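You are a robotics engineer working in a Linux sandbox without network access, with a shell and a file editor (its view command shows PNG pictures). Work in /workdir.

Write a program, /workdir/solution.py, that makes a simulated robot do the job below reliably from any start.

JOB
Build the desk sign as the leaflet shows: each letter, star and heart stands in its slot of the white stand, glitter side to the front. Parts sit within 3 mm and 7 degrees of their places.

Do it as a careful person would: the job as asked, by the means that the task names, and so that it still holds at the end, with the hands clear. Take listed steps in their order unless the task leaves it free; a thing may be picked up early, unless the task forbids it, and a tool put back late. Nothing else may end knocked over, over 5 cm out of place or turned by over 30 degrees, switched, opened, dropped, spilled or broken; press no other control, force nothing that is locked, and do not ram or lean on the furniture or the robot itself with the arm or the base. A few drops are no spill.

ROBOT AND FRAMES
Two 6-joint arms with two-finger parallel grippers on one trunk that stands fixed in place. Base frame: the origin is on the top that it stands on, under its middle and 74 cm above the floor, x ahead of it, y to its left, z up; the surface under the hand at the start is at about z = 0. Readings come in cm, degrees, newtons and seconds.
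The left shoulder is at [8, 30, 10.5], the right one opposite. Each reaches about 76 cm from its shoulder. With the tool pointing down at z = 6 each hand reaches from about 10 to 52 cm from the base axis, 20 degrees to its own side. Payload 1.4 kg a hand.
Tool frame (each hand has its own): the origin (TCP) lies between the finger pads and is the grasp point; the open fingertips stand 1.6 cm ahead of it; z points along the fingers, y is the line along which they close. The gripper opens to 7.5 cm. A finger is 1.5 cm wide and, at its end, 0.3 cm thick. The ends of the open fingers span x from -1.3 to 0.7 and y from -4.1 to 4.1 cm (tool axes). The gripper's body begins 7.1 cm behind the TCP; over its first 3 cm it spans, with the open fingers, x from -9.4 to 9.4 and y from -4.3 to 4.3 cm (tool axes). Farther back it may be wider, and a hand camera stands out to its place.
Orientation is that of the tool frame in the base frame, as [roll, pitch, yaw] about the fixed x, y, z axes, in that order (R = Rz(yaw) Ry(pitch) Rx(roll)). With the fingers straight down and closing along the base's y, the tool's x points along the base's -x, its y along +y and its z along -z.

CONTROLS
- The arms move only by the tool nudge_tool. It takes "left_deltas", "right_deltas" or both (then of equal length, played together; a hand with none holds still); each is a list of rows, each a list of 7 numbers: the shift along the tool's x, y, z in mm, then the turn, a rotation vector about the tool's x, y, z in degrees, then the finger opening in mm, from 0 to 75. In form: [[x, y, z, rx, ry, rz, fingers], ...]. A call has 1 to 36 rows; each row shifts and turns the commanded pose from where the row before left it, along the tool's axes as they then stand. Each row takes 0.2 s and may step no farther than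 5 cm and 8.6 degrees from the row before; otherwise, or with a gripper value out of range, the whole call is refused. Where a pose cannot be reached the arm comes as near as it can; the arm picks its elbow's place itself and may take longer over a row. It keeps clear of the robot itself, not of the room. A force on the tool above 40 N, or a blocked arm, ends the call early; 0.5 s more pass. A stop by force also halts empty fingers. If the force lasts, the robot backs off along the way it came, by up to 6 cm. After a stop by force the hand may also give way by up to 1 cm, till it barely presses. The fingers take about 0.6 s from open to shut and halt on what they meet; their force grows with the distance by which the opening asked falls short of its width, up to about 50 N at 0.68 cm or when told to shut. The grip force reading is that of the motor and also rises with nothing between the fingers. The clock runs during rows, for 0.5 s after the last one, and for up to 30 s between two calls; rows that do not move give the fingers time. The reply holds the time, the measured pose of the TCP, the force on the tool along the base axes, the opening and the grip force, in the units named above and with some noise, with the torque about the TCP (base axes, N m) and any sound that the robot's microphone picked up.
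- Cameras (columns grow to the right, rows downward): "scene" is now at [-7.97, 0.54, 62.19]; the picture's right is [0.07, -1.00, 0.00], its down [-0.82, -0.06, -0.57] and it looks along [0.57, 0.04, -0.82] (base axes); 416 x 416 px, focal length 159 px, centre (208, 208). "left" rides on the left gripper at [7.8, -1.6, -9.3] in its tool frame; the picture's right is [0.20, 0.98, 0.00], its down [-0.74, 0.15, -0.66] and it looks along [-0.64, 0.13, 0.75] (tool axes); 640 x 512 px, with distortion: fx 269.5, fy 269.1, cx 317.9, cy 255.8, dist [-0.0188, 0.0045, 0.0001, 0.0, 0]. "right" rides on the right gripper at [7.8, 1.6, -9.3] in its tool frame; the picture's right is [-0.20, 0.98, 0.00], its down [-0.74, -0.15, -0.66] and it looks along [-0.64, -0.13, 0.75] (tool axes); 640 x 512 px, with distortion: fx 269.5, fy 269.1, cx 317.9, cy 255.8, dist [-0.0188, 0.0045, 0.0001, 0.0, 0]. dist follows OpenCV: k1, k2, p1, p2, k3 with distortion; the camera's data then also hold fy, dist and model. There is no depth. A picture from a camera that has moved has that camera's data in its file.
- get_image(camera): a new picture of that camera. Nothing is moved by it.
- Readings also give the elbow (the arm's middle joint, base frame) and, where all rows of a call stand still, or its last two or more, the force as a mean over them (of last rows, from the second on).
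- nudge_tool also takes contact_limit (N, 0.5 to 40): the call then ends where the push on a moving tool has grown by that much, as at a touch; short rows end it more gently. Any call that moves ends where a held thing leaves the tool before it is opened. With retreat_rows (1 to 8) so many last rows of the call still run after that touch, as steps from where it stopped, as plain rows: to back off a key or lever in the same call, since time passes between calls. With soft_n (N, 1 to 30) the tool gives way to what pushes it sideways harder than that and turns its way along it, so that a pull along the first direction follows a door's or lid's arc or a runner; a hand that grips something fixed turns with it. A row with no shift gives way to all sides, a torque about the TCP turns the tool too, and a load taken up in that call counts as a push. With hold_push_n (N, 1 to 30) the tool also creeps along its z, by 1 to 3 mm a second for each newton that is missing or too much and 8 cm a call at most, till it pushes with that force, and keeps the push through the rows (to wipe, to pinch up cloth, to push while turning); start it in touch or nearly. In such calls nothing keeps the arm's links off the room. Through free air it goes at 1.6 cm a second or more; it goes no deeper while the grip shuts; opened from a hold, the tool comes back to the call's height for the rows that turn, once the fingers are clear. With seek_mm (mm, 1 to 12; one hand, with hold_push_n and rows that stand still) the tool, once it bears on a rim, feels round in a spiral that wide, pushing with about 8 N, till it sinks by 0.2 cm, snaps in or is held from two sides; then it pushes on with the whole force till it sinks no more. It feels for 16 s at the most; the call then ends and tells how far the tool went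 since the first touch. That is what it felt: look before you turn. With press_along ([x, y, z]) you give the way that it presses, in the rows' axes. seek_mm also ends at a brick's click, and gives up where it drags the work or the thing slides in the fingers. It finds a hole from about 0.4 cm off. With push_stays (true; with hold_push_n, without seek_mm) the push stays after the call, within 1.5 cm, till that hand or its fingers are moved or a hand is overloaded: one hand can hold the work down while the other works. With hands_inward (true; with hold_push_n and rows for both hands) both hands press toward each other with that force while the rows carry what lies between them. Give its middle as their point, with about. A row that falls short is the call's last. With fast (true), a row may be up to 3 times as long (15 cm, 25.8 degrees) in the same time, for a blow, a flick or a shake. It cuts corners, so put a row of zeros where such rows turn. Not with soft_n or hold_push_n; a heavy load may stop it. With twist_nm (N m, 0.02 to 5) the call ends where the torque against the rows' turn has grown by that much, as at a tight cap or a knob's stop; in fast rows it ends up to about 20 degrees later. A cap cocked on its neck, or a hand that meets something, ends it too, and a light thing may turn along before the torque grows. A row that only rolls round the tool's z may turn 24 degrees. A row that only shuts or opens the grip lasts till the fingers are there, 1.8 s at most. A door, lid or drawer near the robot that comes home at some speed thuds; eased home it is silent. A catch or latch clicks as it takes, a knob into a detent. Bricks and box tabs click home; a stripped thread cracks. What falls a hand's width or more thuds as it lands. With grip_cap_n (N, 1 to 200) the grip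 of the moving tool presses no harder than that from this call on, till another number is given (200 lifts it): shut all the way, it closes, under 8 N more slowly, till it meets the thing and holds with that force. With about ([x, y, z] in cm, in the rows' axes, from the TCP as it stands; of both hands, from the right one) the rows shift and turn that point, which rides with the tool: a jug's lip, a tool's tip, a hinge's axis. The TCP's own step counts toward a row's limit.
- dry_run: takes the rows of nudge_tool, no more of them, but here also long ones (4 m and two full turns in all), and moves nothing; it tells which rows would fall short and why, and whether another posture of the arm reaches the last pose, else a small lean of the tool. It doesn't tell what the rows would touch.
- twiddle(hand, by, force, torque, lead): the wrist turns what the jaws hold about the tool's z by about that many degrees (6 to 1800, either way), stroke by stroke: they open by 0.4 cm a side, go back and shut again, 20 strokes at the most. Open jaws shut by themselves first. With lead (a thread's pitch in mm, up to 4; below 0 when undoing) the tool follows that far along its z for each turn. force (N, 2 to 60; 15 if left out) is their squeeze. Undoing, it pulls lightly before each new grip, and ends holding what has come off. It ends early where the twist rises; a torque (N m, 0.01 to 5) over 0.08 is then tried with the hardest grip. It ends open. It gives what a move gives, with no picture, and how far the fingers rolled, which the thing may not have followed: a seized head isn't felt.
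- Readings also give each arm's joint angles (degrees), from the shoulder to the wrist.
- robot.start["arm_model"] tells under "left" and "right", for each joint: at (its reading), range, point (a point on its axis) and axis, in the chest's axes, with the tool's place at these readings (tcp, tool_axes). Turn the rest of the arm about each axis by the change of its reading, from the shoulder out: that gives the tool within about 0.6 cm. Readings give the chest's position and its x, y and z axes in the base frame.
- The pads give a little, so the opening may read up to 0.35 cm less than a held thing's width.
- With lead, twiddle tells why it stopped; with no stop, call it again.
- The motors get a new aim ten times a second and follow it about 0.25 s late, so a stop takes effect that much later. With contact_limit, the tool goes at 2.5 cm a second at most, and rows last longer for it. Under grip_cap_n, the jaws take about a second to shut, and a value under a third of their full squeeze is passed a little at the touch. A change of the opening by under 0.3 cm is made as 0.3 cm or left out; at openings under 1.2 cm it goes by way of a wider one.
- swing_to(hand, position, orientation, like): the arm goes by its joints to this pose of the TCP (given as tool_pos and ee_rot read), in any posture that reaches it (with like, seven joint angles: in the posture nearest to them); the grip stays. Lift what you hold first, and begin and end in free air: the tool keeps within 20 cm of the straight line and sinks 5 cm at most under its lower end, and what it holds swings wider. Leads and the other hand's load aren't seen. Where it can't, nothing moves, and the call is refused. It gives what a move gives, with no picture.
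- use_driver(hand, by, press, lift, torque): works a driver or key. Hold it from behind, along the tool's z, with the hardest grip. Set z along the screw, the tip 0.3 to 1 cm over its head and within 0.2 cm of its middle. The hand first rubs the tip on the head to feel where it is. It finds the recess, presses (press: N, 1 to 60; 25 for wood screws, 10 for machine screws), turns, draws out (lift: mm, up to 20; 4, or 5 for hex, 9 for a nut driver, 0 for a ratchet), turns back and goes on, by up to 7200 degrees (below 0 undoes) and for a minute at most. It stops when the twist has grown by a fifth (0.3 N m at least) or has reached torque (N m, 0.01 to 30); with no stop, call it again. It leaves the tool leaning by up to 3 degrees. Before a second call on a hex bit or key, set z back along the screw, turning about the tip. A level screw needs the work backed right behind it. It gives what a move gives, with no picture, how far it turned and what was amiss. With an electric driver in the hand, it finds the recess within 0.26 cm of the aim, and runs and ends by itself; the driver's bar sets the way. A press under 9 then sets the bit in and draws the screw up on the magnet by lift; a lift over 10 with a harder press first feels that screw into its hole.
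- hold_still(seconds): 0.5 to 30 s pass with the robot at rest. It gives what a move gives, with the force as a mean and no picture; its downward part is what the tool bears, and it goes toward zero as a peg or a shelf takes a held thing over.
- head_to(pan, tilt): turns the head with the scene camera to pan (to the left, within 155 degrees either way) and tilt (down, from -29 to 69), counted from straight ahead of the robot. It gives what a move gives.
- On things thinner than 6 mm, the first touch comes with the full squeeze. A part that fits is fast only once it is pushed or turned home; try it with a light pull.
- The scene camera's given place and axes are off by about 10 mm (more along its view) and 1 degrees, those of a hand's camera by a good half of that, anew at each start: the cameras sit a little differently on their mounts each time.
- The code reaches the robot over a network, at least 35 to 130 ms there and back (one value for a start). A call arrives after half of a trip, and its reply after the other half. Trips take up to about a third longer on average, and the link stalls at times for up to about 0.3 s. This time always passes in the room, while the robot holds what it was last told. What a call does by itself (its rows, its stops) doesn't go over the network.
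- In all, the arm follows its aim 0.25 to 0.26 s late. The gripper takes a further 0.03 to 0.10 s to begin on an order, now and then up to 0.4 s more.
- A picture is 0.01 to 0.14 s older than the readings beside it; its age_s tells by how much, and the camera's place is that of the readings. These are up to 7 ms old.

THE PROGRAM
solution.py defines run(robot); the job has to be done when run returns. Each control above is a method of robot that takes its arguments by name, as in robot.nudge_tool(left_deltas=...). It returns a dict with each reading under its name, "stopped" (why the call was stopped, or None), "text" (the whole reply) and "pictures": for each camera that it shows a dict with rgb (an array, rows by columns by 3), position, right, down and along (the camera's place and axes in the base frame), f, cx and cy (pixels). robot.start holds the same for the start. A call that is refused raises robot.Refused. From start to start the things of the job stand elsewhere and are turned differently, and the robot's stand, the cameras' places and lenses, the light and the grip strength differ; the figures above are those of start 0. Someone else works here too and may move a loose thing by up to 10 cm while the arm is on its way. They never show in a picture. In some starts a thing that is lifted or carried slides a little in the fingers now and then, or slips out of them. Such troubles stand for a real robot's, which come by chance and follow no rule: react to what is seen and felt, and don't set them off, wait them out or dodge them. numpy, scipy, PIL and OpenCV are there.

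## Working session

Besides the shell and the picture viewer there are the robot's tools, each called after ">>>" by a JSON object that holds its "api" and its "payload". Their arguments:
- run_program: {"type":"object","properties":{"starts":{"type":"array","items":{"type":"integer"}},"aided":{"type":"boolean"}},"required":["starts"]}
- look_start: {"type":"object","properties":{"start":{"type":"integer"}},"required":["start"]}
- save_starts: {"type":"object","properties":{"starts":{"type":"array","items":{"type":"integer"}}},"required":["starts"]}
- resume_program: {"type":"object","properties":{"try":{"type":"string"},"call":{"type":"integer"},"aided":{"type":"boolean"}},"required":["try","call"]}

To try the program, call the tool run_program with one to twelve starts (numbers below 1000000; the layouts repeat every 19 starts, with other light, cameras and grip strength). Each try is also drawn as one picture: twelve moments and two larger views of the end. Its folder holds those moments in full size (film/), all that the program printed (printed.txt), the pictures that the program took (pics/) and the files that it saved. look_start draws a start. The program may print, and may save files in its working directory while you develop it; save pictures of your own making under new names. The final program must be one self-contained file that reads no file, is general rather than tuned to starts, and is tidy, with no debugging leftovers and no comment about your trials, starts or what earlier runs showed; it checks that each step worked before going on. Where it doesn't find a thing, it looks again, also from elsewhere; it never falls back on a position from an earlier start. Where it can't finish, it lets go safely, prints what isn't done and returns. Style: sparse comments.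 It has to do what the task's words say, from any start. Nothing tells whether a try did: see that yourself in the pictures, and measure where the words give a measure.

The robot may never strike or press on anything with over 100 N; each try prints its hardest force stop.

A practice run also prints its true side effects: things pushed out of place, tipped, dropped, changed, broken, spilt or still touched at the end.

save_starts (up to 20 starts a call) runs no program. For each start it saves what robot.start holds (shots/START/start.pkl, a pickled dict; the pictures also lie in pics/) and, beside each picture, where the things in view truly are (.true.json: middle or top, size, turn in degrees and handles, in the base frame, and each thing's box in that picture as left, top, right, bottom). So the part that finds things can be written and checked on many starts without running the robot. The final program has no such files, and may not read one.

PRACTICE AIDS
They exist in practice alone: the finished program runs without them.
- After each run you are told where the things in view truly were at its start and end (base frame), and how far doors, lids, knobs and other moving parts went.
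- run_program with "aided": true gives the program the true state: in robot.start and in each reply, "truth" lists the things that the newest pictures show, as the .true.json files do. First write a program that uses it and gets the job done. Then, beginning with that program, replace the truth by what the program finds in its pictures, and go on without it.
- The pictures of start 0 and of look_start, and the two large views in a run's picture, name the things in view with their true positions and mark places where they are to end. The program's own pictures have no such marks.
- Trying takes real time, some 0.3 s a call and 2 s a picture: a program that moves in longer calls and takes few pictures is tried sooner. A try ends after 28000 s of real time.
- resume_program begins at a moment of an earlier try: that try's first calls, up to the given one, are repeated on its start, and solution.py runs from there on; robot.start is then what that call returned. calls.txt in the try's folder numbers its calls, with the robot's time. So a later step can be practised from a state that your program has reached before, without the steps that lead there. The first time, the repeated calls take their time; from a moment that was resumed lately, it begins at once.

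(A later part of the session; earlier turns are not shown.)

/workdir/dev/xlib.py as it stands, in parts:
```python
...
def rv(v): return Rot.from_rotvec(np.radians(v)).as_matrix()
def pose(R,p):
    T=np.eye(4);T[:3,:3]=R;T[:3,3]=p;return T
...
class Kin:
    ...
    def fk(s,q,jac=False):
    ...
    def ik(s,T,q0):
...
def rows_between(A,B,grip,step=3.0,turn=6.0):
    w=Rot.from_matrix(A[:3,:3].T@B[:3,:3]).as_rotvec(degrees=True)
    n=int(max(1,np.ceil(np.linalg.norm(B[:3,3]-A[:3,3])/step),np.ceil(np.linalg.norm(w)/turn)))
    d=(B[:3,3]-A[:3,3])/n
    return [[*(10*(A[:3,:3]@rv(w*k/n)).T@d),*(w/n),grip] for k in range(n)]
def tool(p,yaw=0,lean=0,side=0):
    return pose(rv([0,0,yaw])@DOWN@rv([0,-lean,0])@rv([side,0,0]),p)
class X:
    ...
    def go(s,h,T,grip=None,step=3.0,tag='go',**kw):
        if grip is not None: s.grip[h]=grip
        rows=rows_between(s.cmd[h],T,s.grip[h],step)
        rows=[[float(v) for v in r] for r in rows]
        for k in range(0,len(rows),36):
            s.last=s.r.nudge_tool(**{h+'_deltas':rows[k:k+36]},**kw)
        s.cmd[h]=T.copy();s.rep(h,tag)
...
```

View /workdir/z.png

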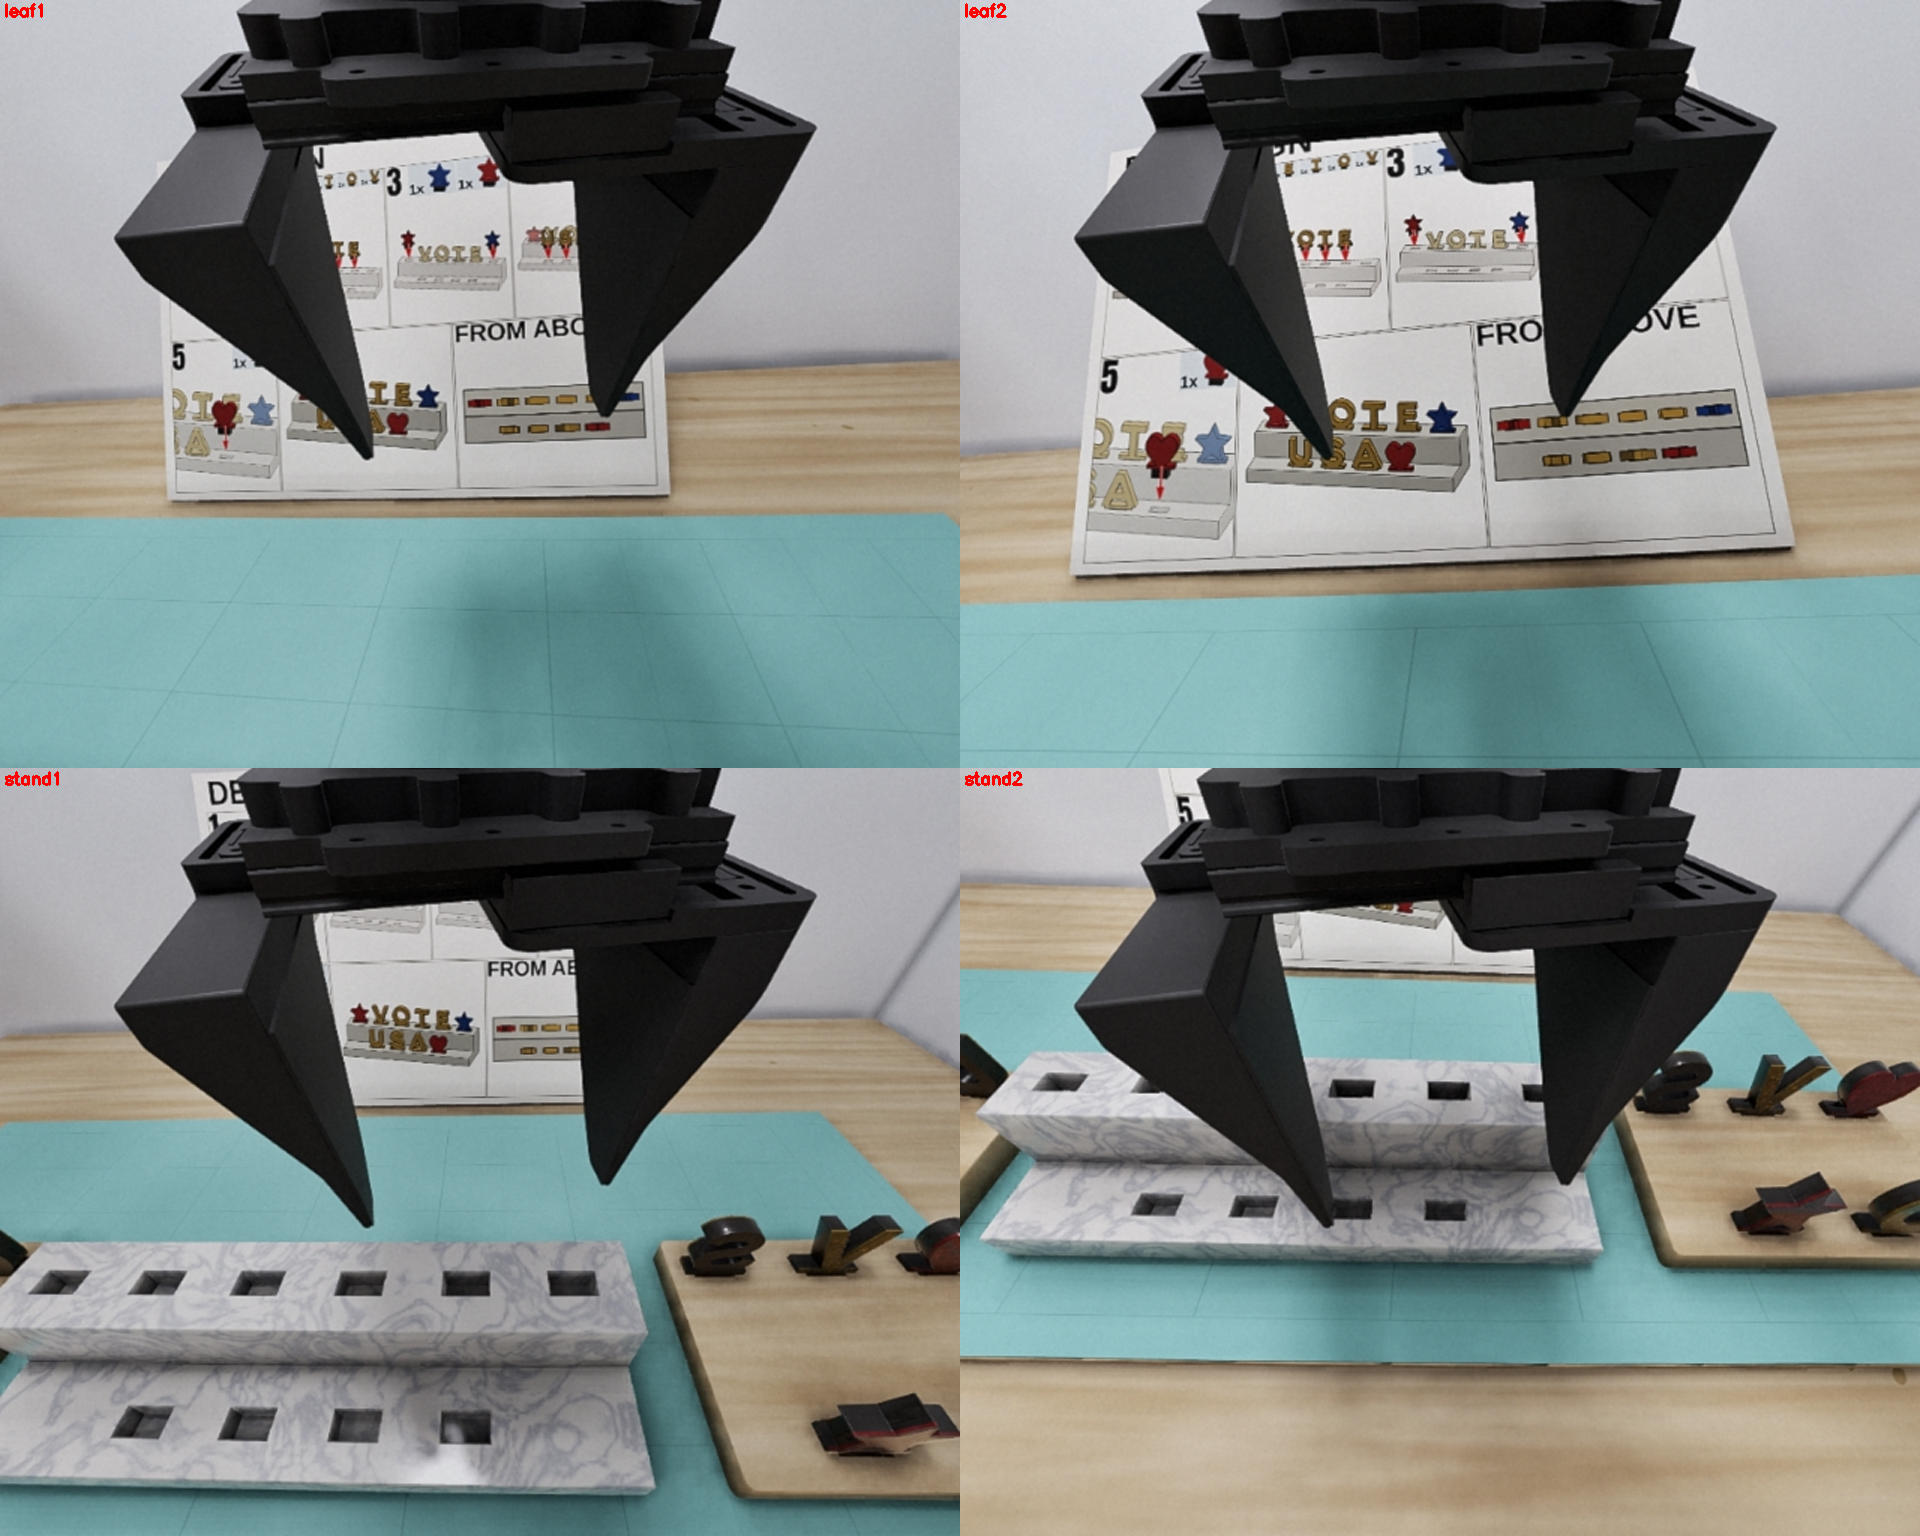

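View /workdir/z2.png

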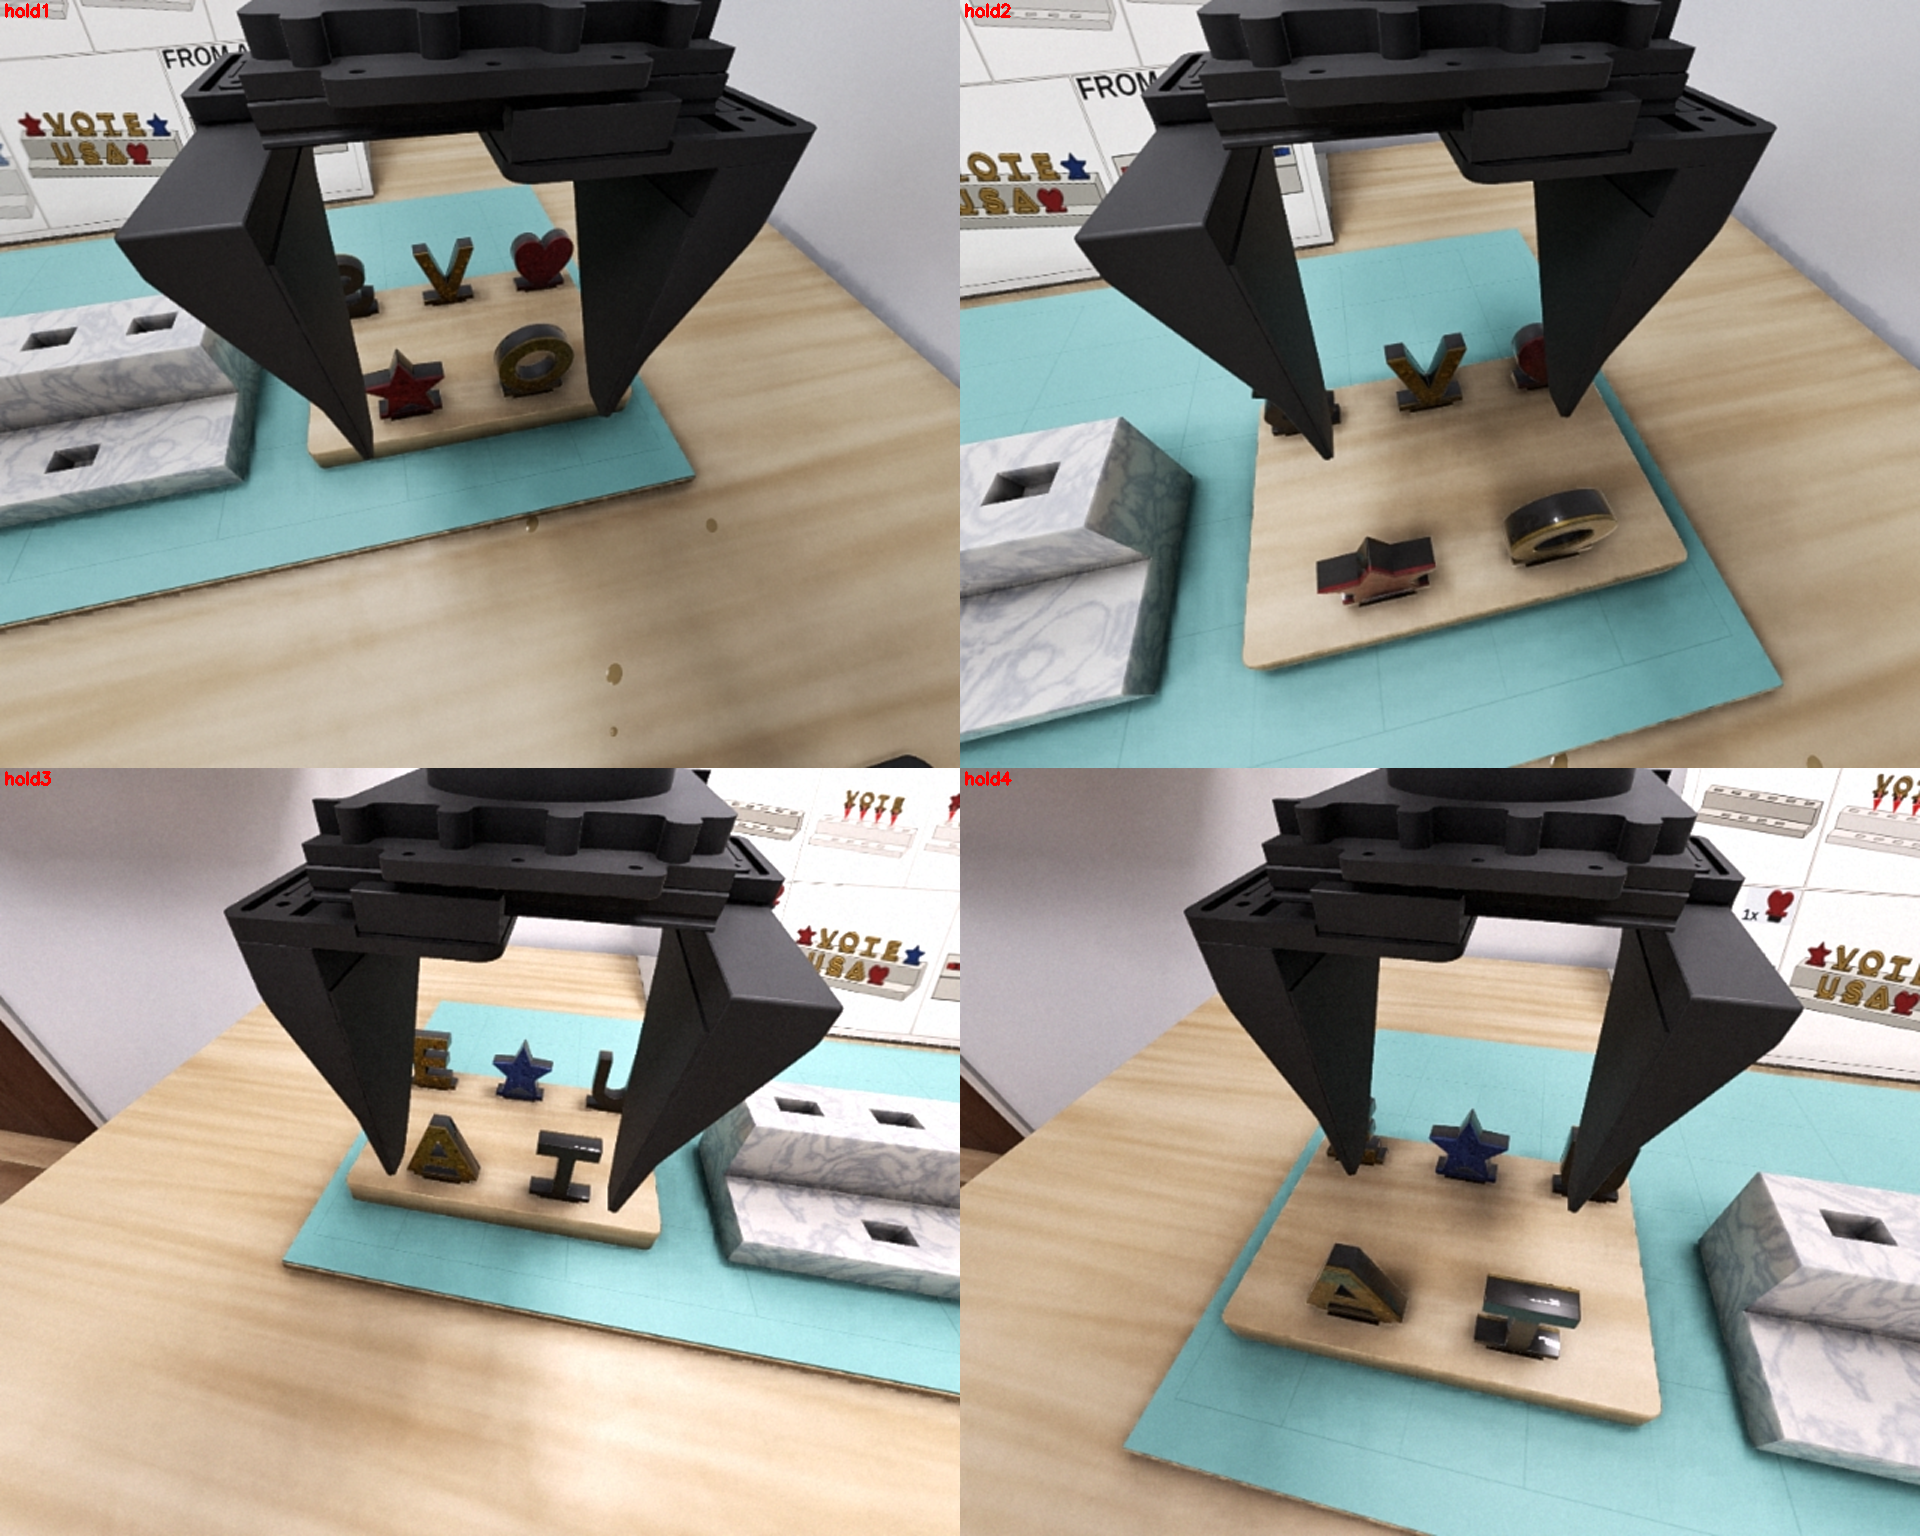

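View /workdir/z3.png

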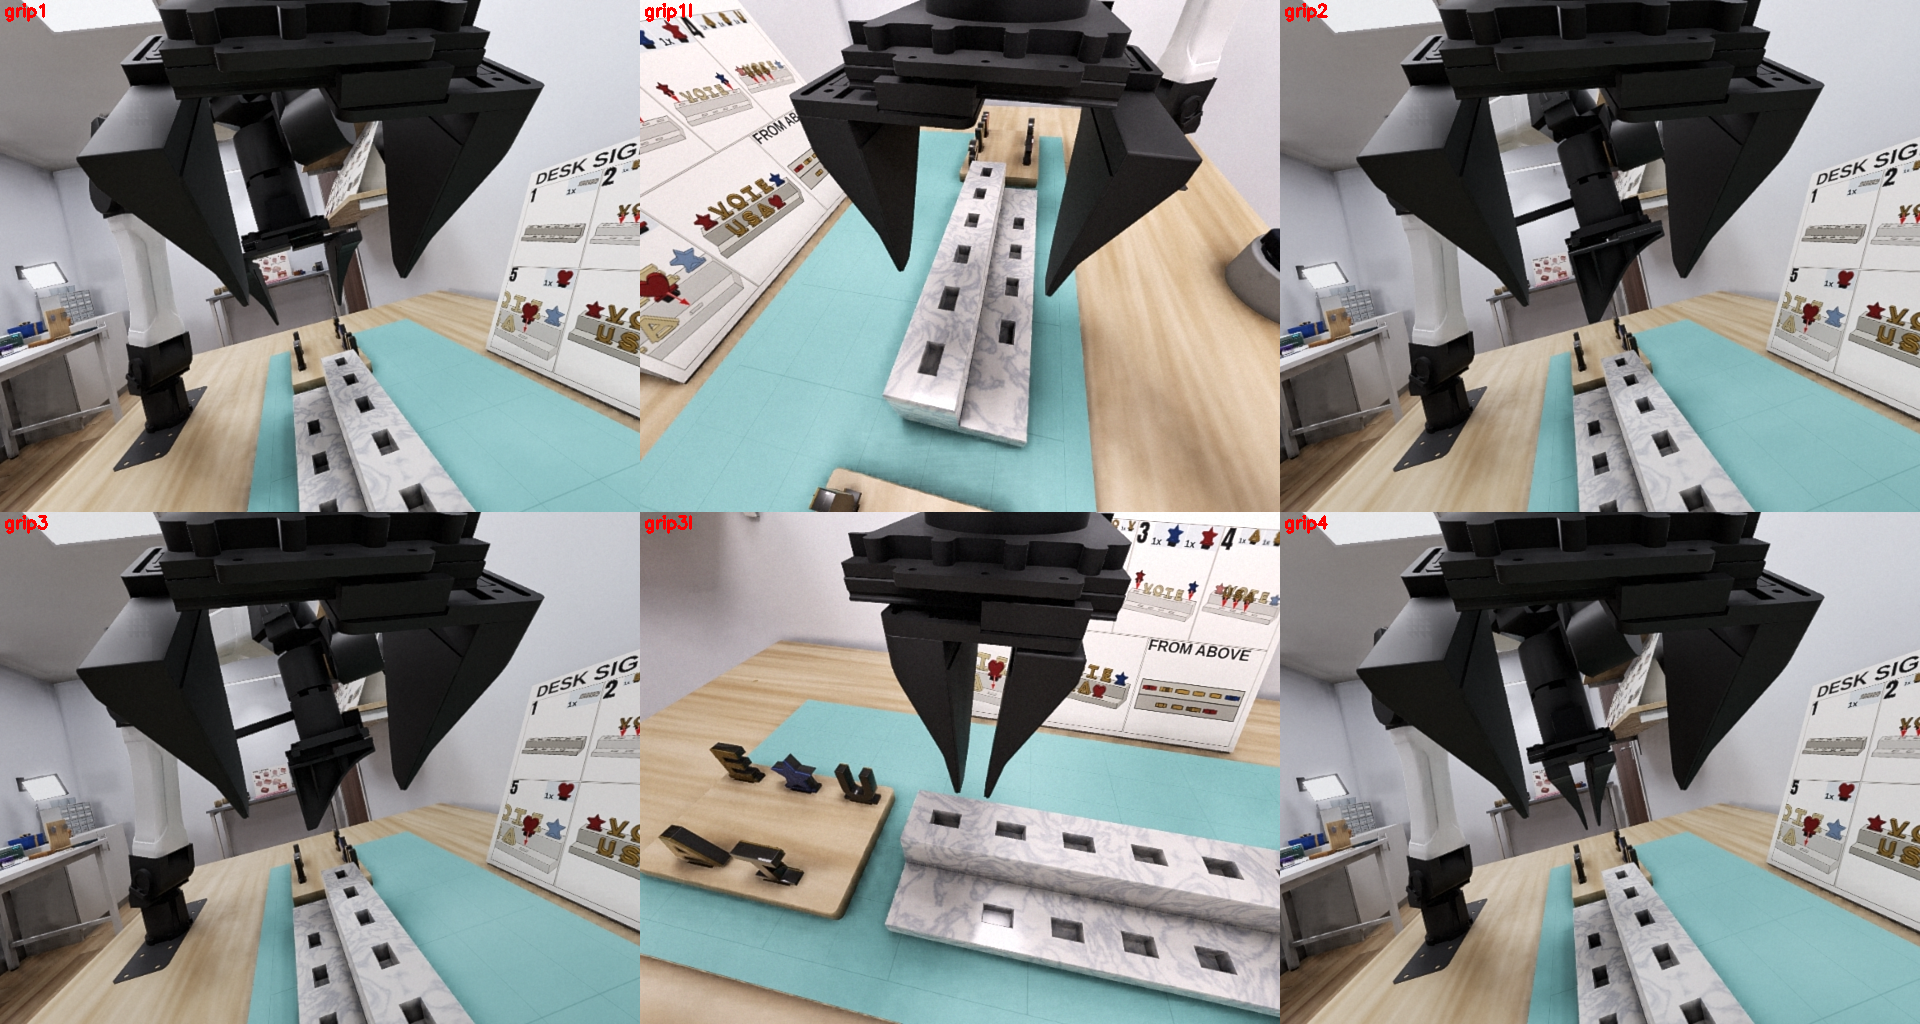

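```bash
cd /workdir/runs/003_start0; python3 - <<'E'
import cv2,numpy as np
def c(f,x0,y0,x1,y1,s,g=1):
    im=cv2.imread(f)[::-1,::-1][y0:y1,x0:x1]
    im=(255*(im/255.)**g).astype(np.uint8)
    return cv2.resize(im,None,fx=s,fy=s,interpolation=cv2.INTER_CUBIC)
a=c('stand1.png',200,300,440,500,4)
b=c('hold3.png',260,160,440,310,5.3333,0.5)
cv2.imwrite('/workdir/z.png',np.hstack([a,b[:800,:960]]))
E
```

```text
(no output)
```

View /workdir/z.png

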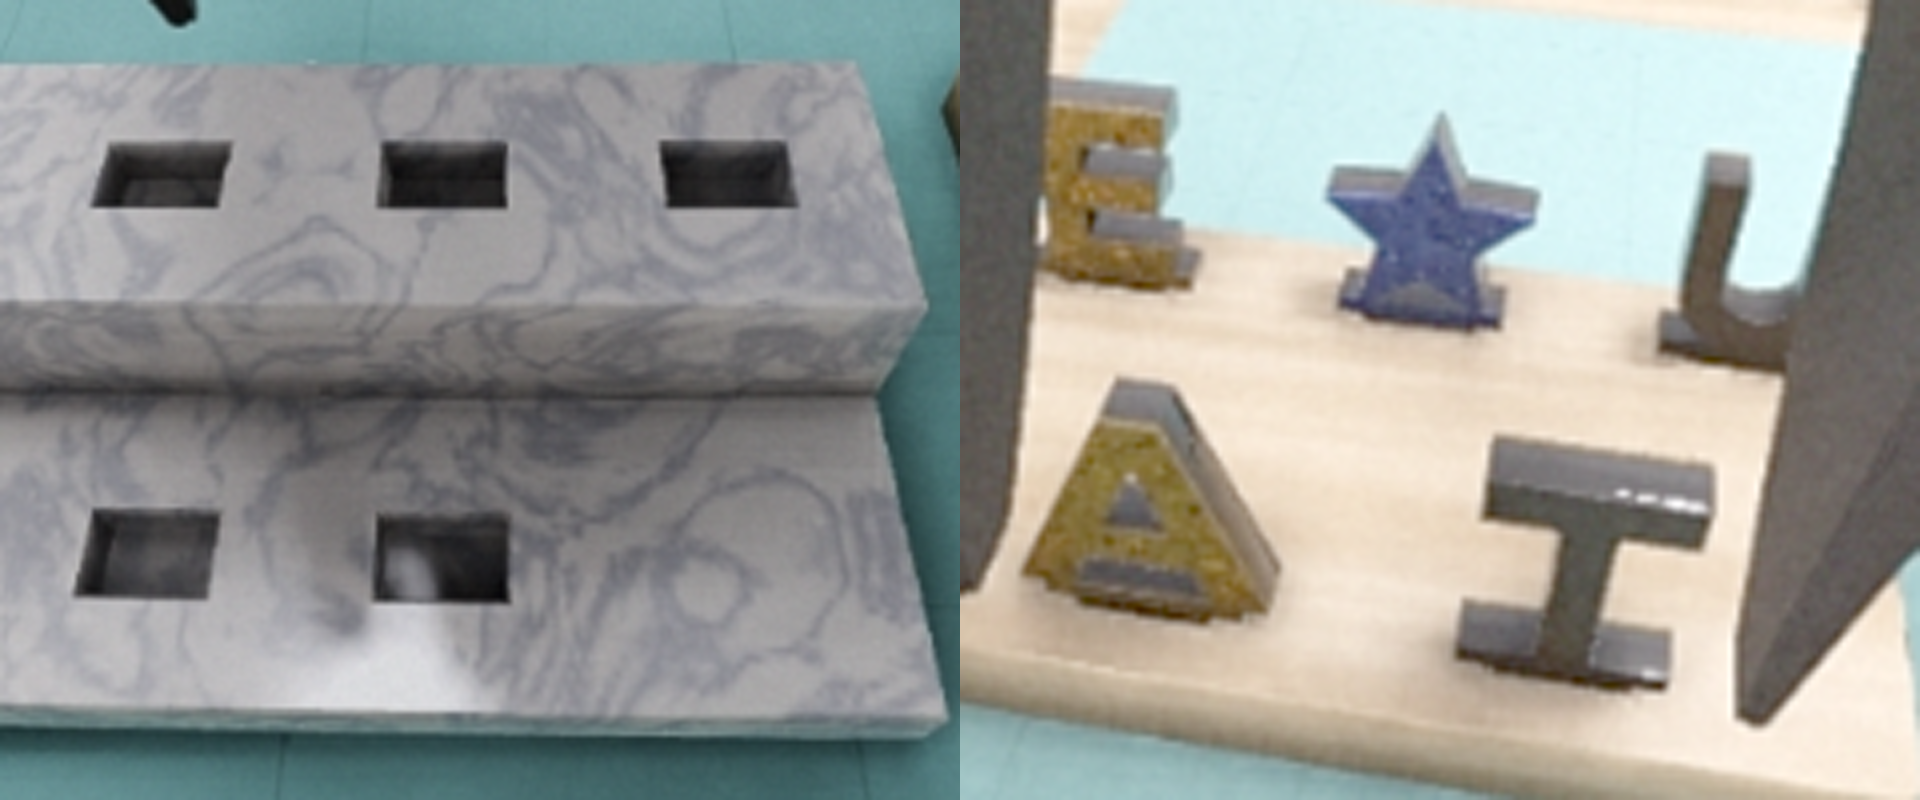

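```bash
cd /workdir/dev; cat > vis0.py <<'E'
from xlib import *
from scipy.ndimage import map_coordinates
from scipy.optimize import least_squares
def campose(p):
    U,_,V=np.linalg.svd(np.array([p['right'],p['down'],p['along']]).T)
    return pose(U@V,p['position'])
def proj(p,T,P):
    c=(P-T[:3,3])@T[:3,:3];x=c[...,:2]/c[...,2:]
    if 'dist' in p:
        k1,k2,p1,p2,k3=p['dist'];r2=(x**2).sum(-1,keepdims=True);a,b=x[...,:1],x[...,1:]
        x=x*(1+k1*r2+k2*r2*r2)+np.concatenate([2*p1*a*b+p2*(r2+2*a*a),p1*(r2+2*b*b)+2*p2*a*b],-1)
    return x*[p['f'],p.get('fy',p['f'])]+[p['cx']-.5,p['cy']-.5]
def dT(v): return pose(rv(v[3:6]),v[:3])
def place(x,y,z,yaw): return pose(rv([0,0,yaw]),[x,y,z])
def app(T,P): return np.asarray(P)@T[:3,:3].T+T[:3,3]
def find(im,u,n,R):
    s=np.arange(-R-1,R+1.01,.25);t=np.c_[-n[:,1],n[:,0]];pr=0
    for k in(-1,0,1):
        q=u[:,None]+s[None,:,None]*n[:,None]+k*t[:,None]
        pr=pr+np.stack([map_coordinates(im[...,c],[q[...,1],q[...,0]],order=3,prefilter=False,mode='nearest') for c in range(3)],-1)/3
    g=np.linalg.norm(pr[:,4:]-pr[:,:-4],axis=-1);s=s[2:-2]
    j=(g*np.exp(-.5*(s/R)**2))[:,1:-1].argmax(1)+1;i=np.arange(len(u))
    a,b,c=g[i,j-1],g[i,j],g[i,j+1]
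    return s[j]+.25*np.clip(.5*(a-c)/np.minimum(a-2*b+c,-1e-6),-1,1),b
E
cat > fitstand.py <<'E'
from vis0 import *
D='../runs/003_start0/'
S=place(32,4.2,.8,-90)
def segs(g):
    pitch,pl,vu,vl,sw,sd,hl,vr=g;L=16;W=4.9;H=6.2;E=[]
    for u,v,z in [((i-2.5)*pitch,vu,H) for i in range(6)]+[((i-1.5)*pl,vl,hl) for i in range(4)]:
        c=[[u+a*sw/2,v+b*sd/2,z] for a,b in((-1,-1),(1,-1),(1,1),(-1,1))]
        E+=[(c[i],c[(i+1)%4],5) for i in range(4)]
    E+=[([-L,W,H],[L,W,H],40),([-L,vr,H],[L,vr,H],40),([-L,-W,hl],[L,-W,hl],40),([-L,-W,0],[L,-W,0],40),([-L,vr,hl],[L,vr,hl],20)]
    for a in(-L,L): E+=[([a,vr,H],[a,W,H],10),([a,-W,hl],[a,vr,hl],10),([a,vr,hl],[a,vr,H],6)]
    P=[];Tn=[]
    for a,b,n in E:
        a=np.array(a,float);b=np.array(b,float)
        for t in np.linspace(.2,.8,n) if n==5 else (np.arange(n)+.5)/n: P.append(a+t*(b-a));Tn.append((b-a)/np.linalg.norm(b-a))
    return app(S,P),np.array(Tn)@S[:3,:3].T
g=np.array([5.1,5.1,2.4,-2.4,2.2,1.4,3.0,0])
cl={'stand1':(1.5,0,768,[(0,60,1282),(2,257,1282),(5,572,1282),(6,142,1422),(9,465,1426)]),
'stand2':(1.5,960,768,[(0,1060,1081),(3,1352,1088),(4,1449,1090),(6,1160,1204),(9,1445,1210)]),
'grip1l':(1,640,0,[(0,931,358),(2,962,254),(5,987,173),(6,1007,332),(9,1019,223)]),
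'grip3l':(1,640,512,[(0,946,818),(2,1078,843),(4,1220,868),(7,1067,930),(9,1217,961)]),
'grip1':(1,0,0,[(0,340,361),(2,364,404),(4,412,497),(6,314,427),(7,321,462)])}
V=[]
for n,(sc,x0,y0,pts) in cl.items():
    d=pickle.load(open(D+n+'.pkl','rb'));p=d['pic'];T0=campose(p)
    C=app(S,[[(i-2.5)*5.1,2.4,6.2] for i in range(6)]+[[(i-1.5)*5.1,-2.4,3] for i in range(4)])[[a[0] for a in pts]]
    U=np.array([[639-(x-x0)/sc,511-(y-y0)/sc] for _,x,y in pts])
    r=least_squares(lambda v:np.r_[(proj(p,T0@dT(v),C)-U).ravel(),v*.3],np.zeros(6));print(n,r.x.round(1),np.abs(r.fun).max())
    V.append([n,p,T0,r.x,p['rgb'].astype(float)])
for R in(6,4,3,2,2,2):
    P,Tn=segs(g);obs=[]
    for n,p,T0,v,im in V:
        T=T0@dT(v);u=proj(p,T,P);t=proj(p,T,P+.01*Tn)-u;t/=np.linalg.norm(t,axis=1)[:,None];nn=np.c_[-t[:,1],t[:,0]]
        ok=(u>8).all(1)&(u<[632,504]).all(1)&(((P-T[:3,3])@T[:3,2])>1)
        s,b=find(im,u,nn,R);ok&=b>10
        obs.append((ok,u+s[:,None]*nn,nn))
    def f(x):
        P,_=segs(x[:8])
        return np.concatenate([((proj(w[1],w[2]@dT(x[8+6*i:14+6*i]),P)-o[1])*o[2]).sum(1)[o[0]] for i,(w,o) in enumerate(zip(V,obs))])
    r=least_squares(f,np.r_[g,np.concatenate([w[3] for w in V])],loss='cauchy',f_scale=R/8)
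    g=r.x[:8]
    for i,w in enumerate(V): w[3]=r.x[8+6*i:14+6*i]
    print(g.round(3),np.median(np.abs(r.fun)),len(r.fun))
for n,p,T0,v,im in V:
    T=T0@dT(v);print(n,v.round(2),'world',(T[:3,3]-T0[:3,3]).round(2),Rot.from_matrix(T[:3,:3]@T0[:3,:3].T).as_rotvec(degrees=True).round(2))
E
python3 fitstand.py; python3 - <<'E'
import pickle
for i in range(20):
    s=pickle.load(open(f'/workdir/shots/{i}/start.pkl','rb'))
    print(i,[(c,p['f'],p['cx'],p['cy'],p.get('dist',[0])[0]) for c,p in s['pictures'].items()])
E
```

```text
stand1 [-1.1  0.7  1.3  4.3  1.1  0.7] 3.769234725261498
stand2 [-1.7  3.6  2.2 10.4  2.5 -0.4] 4.202849855543661
grip1l [ 0.7 -0.9  0.8 -4.4 -0.2 -0.2] 1.426675855655617
grip3l [ 0.9 -1.7 -0.4 -3.9 -3.7 -2.2] 3.739539879807353
grip1 [-2.6 -2.4  0.3 -2.1  2.2  9.3] 3.290158309646216
[ 5.142  5.135  2.474 -2.507  2.318  1.324  2.162  0.11 ] 0.24626622980861404 1737
[ 5.211  5.208  2.421 -2.64   2.346  1.349  2.109  0.023] 0.19383819300684665 1806
[ 5.218  5.213  2.418 -2.726  2.351  1.341  2.192  0.028] 0.17657925876139438 1817
[ 5.218  5.213  2.421 -2.73   2.353  1.34   2.203  0.038] 0.17145433108550143 1811
[ 5.22   5.214  2.422 -2.73   2.354  1.341  2.2    0.04 ] 0.167810882241318 1811
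[ 5.22   5.214  2.422 -2.73   2.355  1.341  2.2    0.04 ] 0.16722081618672074 1812
stand1 [-0.78  1.06  0.41  4.45 -0.32 -0.27] world [ 1.   -0.78  0.55] [-0.48  4.44  0.07]
stand2 [-0.62  1.29  0.33  4.5  -1.3  -0.37] world [ 1.2  -0.6   0.61] [-1.27  4.48 -0.63]
grip1l [-0.2  -0.14 -0.68 -2.45  1.61  1.83] world [-0.31  0.5   0.42] [-1.88 -2.88 -0.31]
grip3l [ 0.57 -1.02 -1.25 -2.72 -2.04 -0.8 ] world [-1.67  0.25  0.27] [-1.5  -3.07 -0.72]
grip1 [-0.37 -0.   -0.7   1.22  0.68  3.63] world [ 0.25 -0.74 -0.06] [-0.53  3.76  0.84]
0 [('scene', 158.7, 208.0, 208.0, 0), ('right', 269.5, 317.9, 255.8, np.float64(-0.0188)), ('left', 269.5, 317.9, 255.8, np.float64(-0.0188))]
1 [('scene', 215.0, 208.0, 208.0, 0), ('right', 269.5, 317.9, 255.8, np.float64(-0.0188)), ('left', 269.5, 317.9, 255.8, np.float64(-0.0188))]
2 [('scene', 197.6, 208.0, 208.0, 0), ('right', 269.5, 317.9, 255.8, np.float64(-0.0188)), ('left', 269.5, 317.9, 255.8, np.float64(-0.0188))]
3 [('scene', 191.7, 208.0, 208.0, 0), ('right', 269.5, 317.9, 255.8, np.float64(-0.0188)), ('left', 269.5, 317.9, 255.8, np.float64(-0.0188))]
4 [('scene', 164.3, 208.0, 208.0, 0), ('right', 269.5, 317.9, 255.8, np.float64(-0.0188)), ('left', 269.5, 317.9, 255.8, np.float64(-0.0188))]
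5 [('scene', 211.6, 208.0, 208.0, 0), ('right', 269.5, 317.9, 255.8, np.float64(-0.0188)), ('left', 269.5, 317.9, 255.8, np.float64(-0.0188))]
6 [('scene', 155.1, 208.0, 208.0, 0), ('right', 269.5, 317.9, 255.8, np.float64(-0.0188)), ('left', 269.5, 317.9, 255.8, np.float64(-0.0188))]
7 [('scene', 214.5, 208.0, 208.0, 0), ('right', 269.5, 317.9, 255.8, np.float64(-0.0188)), ('left', 269.5, 317.9, 255.8, np.float64(-0.0188))]
8 [('scene', 204.2, 208.0, 208.0, 0), ('right', 269.5, 317.9, 255.8, np.float64(-0.0188)), ('left', 269.5, 317.9, 255.8, np.float64(-0.0188))]
9 [('scene', 174.7, 208.0, 208.0, 0), ('right', 269.5, 317.9, 255.8, np.float64(-0.0188)), ('left', 269.5, 317.9, 255.8, np.float64(-0.0188))]
10 [('scene', 178.8, 208.0, 208.0, 0), ('right', 269.5, 317.9, 255.8, np.float64(-0.0188)), ('left', 269.5, 317.9, 255.8, np.float64(-0.0188))]
11 [('scene', 211.1, 208.0, 208.0, 0), ('right', 269.5, 317.9, 255.8, np.float64(-0.0188)), ('left', 269.5, 317.9, 255.8, np.float64(-0.0188))]
12 [('scene', 187.2, 208.0, 208.0, 0), ('right', 269.5, 317.9, 255.8, np.float64(-0.0188)), ('left', 269.5, 317.9, 255.8, np.float64(-0.0188))]
13 [('scene', 160.6, 208.0, 208.0, 0), ('right', 269.5, 317.9, 255.8, np.float64(-0.0188)), ('left', 269.5, 317.9, 255.8, np.float64(-0.0188))]
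14 [('scene', 168.5, 208.0, 208.0, 0), ('right', 269.5, 317.9, 255.8, np.float64(-0.0188)), ('left', 269.5, 317.9, 255.8, np.float64(-0.0188))]
15 [('scene', 165.8, 208.0, 208.0, 0), ('right', 269.5, 317.9, 255.8, np.float64(-0.0188)), ('left', 269.5, 317.9, 255.8, np.float64(-0.0188))]
16 [('scene', 160.2, 208.0, 208.0, 0), ('right', 269.5, 317.9, 255.8, np.float64(-0.0188)), ('left', 269.5, 317.9, 255.8, np.float64(-0.0188))]
17 [('scene', 156.6, 208.0, 208.0, 0), ('right', 269.5, 317.9, 255.8, np.float64(-0.0188)), ('left', 269.5, 317.9, 255.8, np.float64(-0.0188))]
18 [('scene', 172.7, 208.0, 208.0, 0), ('right', 269.5, 317.9, 255.8, np.float64(-0.0188)), ('left', 269.5, 317.9, 255.8, np.float64(-0.0188))]
19 [('scene', 214.3, 208.0, 208.0, 0), ('right', 269.5, 317.9, 255.8, np.float64(-0.0188)), ('left', 269.5, 317.9, 255.8, np.float64(-0.0188))]
```

```bash
cd /workdir/dev; cat > e2.py <<'E'
def run(robot):
    x=X(robot);x.rep=lambda *a:None
    H=('left','right');log=[]
    x.go('left',tool([32,22,15],yaw=-90,lean=20));x.go('right',tool([32,-14,15],yaw=90,lean=20))
    q0={h:x.kin[h].ik(x.cmd[h],x.last[h+'_joint angles'])[0] for h in H}
    seq=list(np.arange(0,2.01,.25))+list(np.arange(1.75,-2.01,-.25))+list(np.arange(-1.75,1.01,.25))+[1,1,1,1.05,1.1,1.15,1.2,1.25,1.3,1.35,1.4,-2,0,2,0,-2,2]
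    for a in seq:
        kw={};qq={}
        for h in H:
            q=q0[h]+a*np.array([1,1,0,-1,1,1,1]);T=x.kin[h].fk(q);qq[h]=q
            r=rows_between(x.cmd[h],T,75,50,50);assert len(r)==1
            mid=r[0]
            if np.linalg.norm(mid[:3])>40 or np.linalg.norm(mid[3:6])>8: r=rows_between(x.cmd[h],T,75,np.linalg.norm(mid[:3])/30*1.001,50)
            kw[h+'_deltas']=[[float(v) for v in w] for w in r];x.cmd[h]=T
        n=max(len(v) for v in kw.values())
        for v in kw.values(): v+=[[0,0,0,0,0,0,75]]*(n-len(v))
        r=robot.nudge_tool(**kw)
        log.append((a,qq,{k:v for k,v in r.items() if k not in('pictures','truth')}))
    pickle.dump((log,q0,{k:v for k,v in robot.start.items() if k!='pictures'}),open('log.pkl','wb'))
E
cat xlib.py e2.py > ../solution.py
```

```text
(no output)
```

>>> {"api": "run_program", "payload": {"starts": [0,3], "aided": true}}

```text
start 0: the program ran to its end; ended at 49 s after 56 calls; force stops 0; side effects: none; picture: runs/004_start0/film.png
truly, at the start (base frame, cm): sign stand middle [32.0, 4.2, 3.9], turned -90.0 degrees; standing star middle [29.0, -21.7, 4.1], turned -90.0 degrees; standing v letter middle [38.0, -25.3, 4.0], turned -90.0 degrees; standing o letter middle [29.0, -28.9, 4.2], turned -90.0 degrees; standing t letter middle [29.0, 30.1, 4.0], turned 90.0 degrees; standing e letter middle [38.0, 40.5, 4.0], turned -90.0 degrees; standing star middle [38.0, 33.7, 4.1], turned -90.0 degrees; standing u letter middle [38.0, 26.9, 4.1], turned 90.0 degrees; standing s letter middle [38.0, -18.5, 4.1], turned 90.0 degrees; standing a letter middle [29.0, 37.3, 4.1], turned -90.0 degrees; standing heart middle [38.0, -32.1, 3.9], turned -90.0 degrees; letter holder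 middle [33.5, 33.7, 1.7], turned -90.0 degrees; letter holder middle [33.5, -25.3, 1.7], turned -90.0 degrees; work board middle [39.0, 4.2, 0.4], turned -90.0 degrees; sign leaflet middle [67.8, 0.7, 13.3], turned -90.0 degrees
truly, at the end (base frame, cm): sign stand middle [32.0, 4.2, 3.9], turned -90.0 degrees; standing star middle [29.0, -21.7, 4.1], turned -90.0 degrees; standing v letter middle [38.0, -25.3, 4.0], turned -90.0 degrees; standing o letter middle [29.0, -28.9, 4.2], turned -90.0 degrees; standing t letter middle [29.0, 30.1, 4.0], turned 90.0 degrees; standing e letter middle [38.0, 40.5, 4.0], turned -90.0 degrees; standing star middle [38.0, 33.7, 4.1], turned -90.0 degrees; standing u letter middle [38.0, 26.9, 4.1], turned 90.0 degrees; standing s letter middle [38.0, -18.5, 4.1], turned 90.0 degrees; standing a letter middle [29.0, 37.3, 4.1], turned -90.0 degrees; standing heart middle [38.0, -32.1, 3.9], turned -90.0 degrees; letter holder middle [33.5, -25.3, 1.7], turned -90.0 degrees; letter holder middle [33.5, 33.7, 1.7], turned -90.0 degrees; work board middle [39.0, 4.2, 0.4], turned -90.0 degrees; sign leaflet middle [67.8, 0.7, 13.3], turned -90.0 degrees

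start 3: the program ran to its end; ended at 49 s after 56 calls; force stops 0; side effects: none; picture: runs/004_start3/film.png
truly, at the start (base frame, cm): sign stand middle [32.0, 4.2, 3.9], turned -90.0 degrees; standing star middle [29.0, -21.7, 4.1], turned -90.0 degrees; standing v letter middle [38.0, -25.3, 4.0], turned -90.0 degrees; standing o letter middle [29.0, -28.9, 4.2], turned -90.0 degrees; standing t letter middle [29.0, 30.1, 4.0], turned 90.0 degrees; standing e letter middle [38.0, 40.5, 4.0], turned -90.0 degrees; standing star middle [38.0, 33.7, 4.1], turned -90.0 degrees; standing u letter middle [38.0, 26.9, 4.1], turned 90.0 degrees; standing s letter middle [38.0, -18.5, 4.1], turned 90.0 degrees; standing a letter middle [29.0, 37.3, 4.1], turned -90.0 degrees; standing heart middle [38.0, -32.1, 3.9], turned -90.0 degrees; letter holder middle [33.5, 33.7, 1.7], turned -90.0 degrees; letter holder middle [33.5, -25.3, 1.7], turned -90.0 degrees; work board middle [39.0, 4.2, 0.4], turned -90.0 degrees; sign leaflet middle [68.2, 1.0, 13.3], turned -90.0 degrees
truly, at the end (base frame, cm): sign stand middle [32.0, 4.2, 3.9], turned -90.0 degrees; standing star middle [29.0, -21.7, 4.1], turned -90.0 degrees; standing v letter middle [38.0, -25.3, 4.0], turned -90.0 degrees; standing o letter middle [29.0, -28.9, 4.2], turned -90.0 degrees; standing t letter middle [29.0, 30.1, 4.0], turned 90.0 degrees; standing e letter middle [38.0, 40.5, 4.0], turned -90.0 degrees; standing star middle [38.0, 33.7, 4.1], turned -90.0 degrees; standing u letter middle [38.0, 26.9, 4.1], turned 90.0 degrees; standing s letter middle [38.0, -18.5, 4.1], turned 90.0 degrees; standing a letter middle [29.0, 37.3, 4.1], turned -90.0 degrees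; standing heart middle [38.0, -32.1, 3.9], turned -90.0 degrees; letter holder middle [33.5, -25.3, 1.7], turned -90.0 degrees; letter holder middle [33.5, 33.7, 1.7], turned -90.0 degrees; work board middle [39.0, 4.2, 0.4], turned -90.0 degrees; sign leaflet middle [68.2, 1.0, 13.3], turned -90.0 degrees
```

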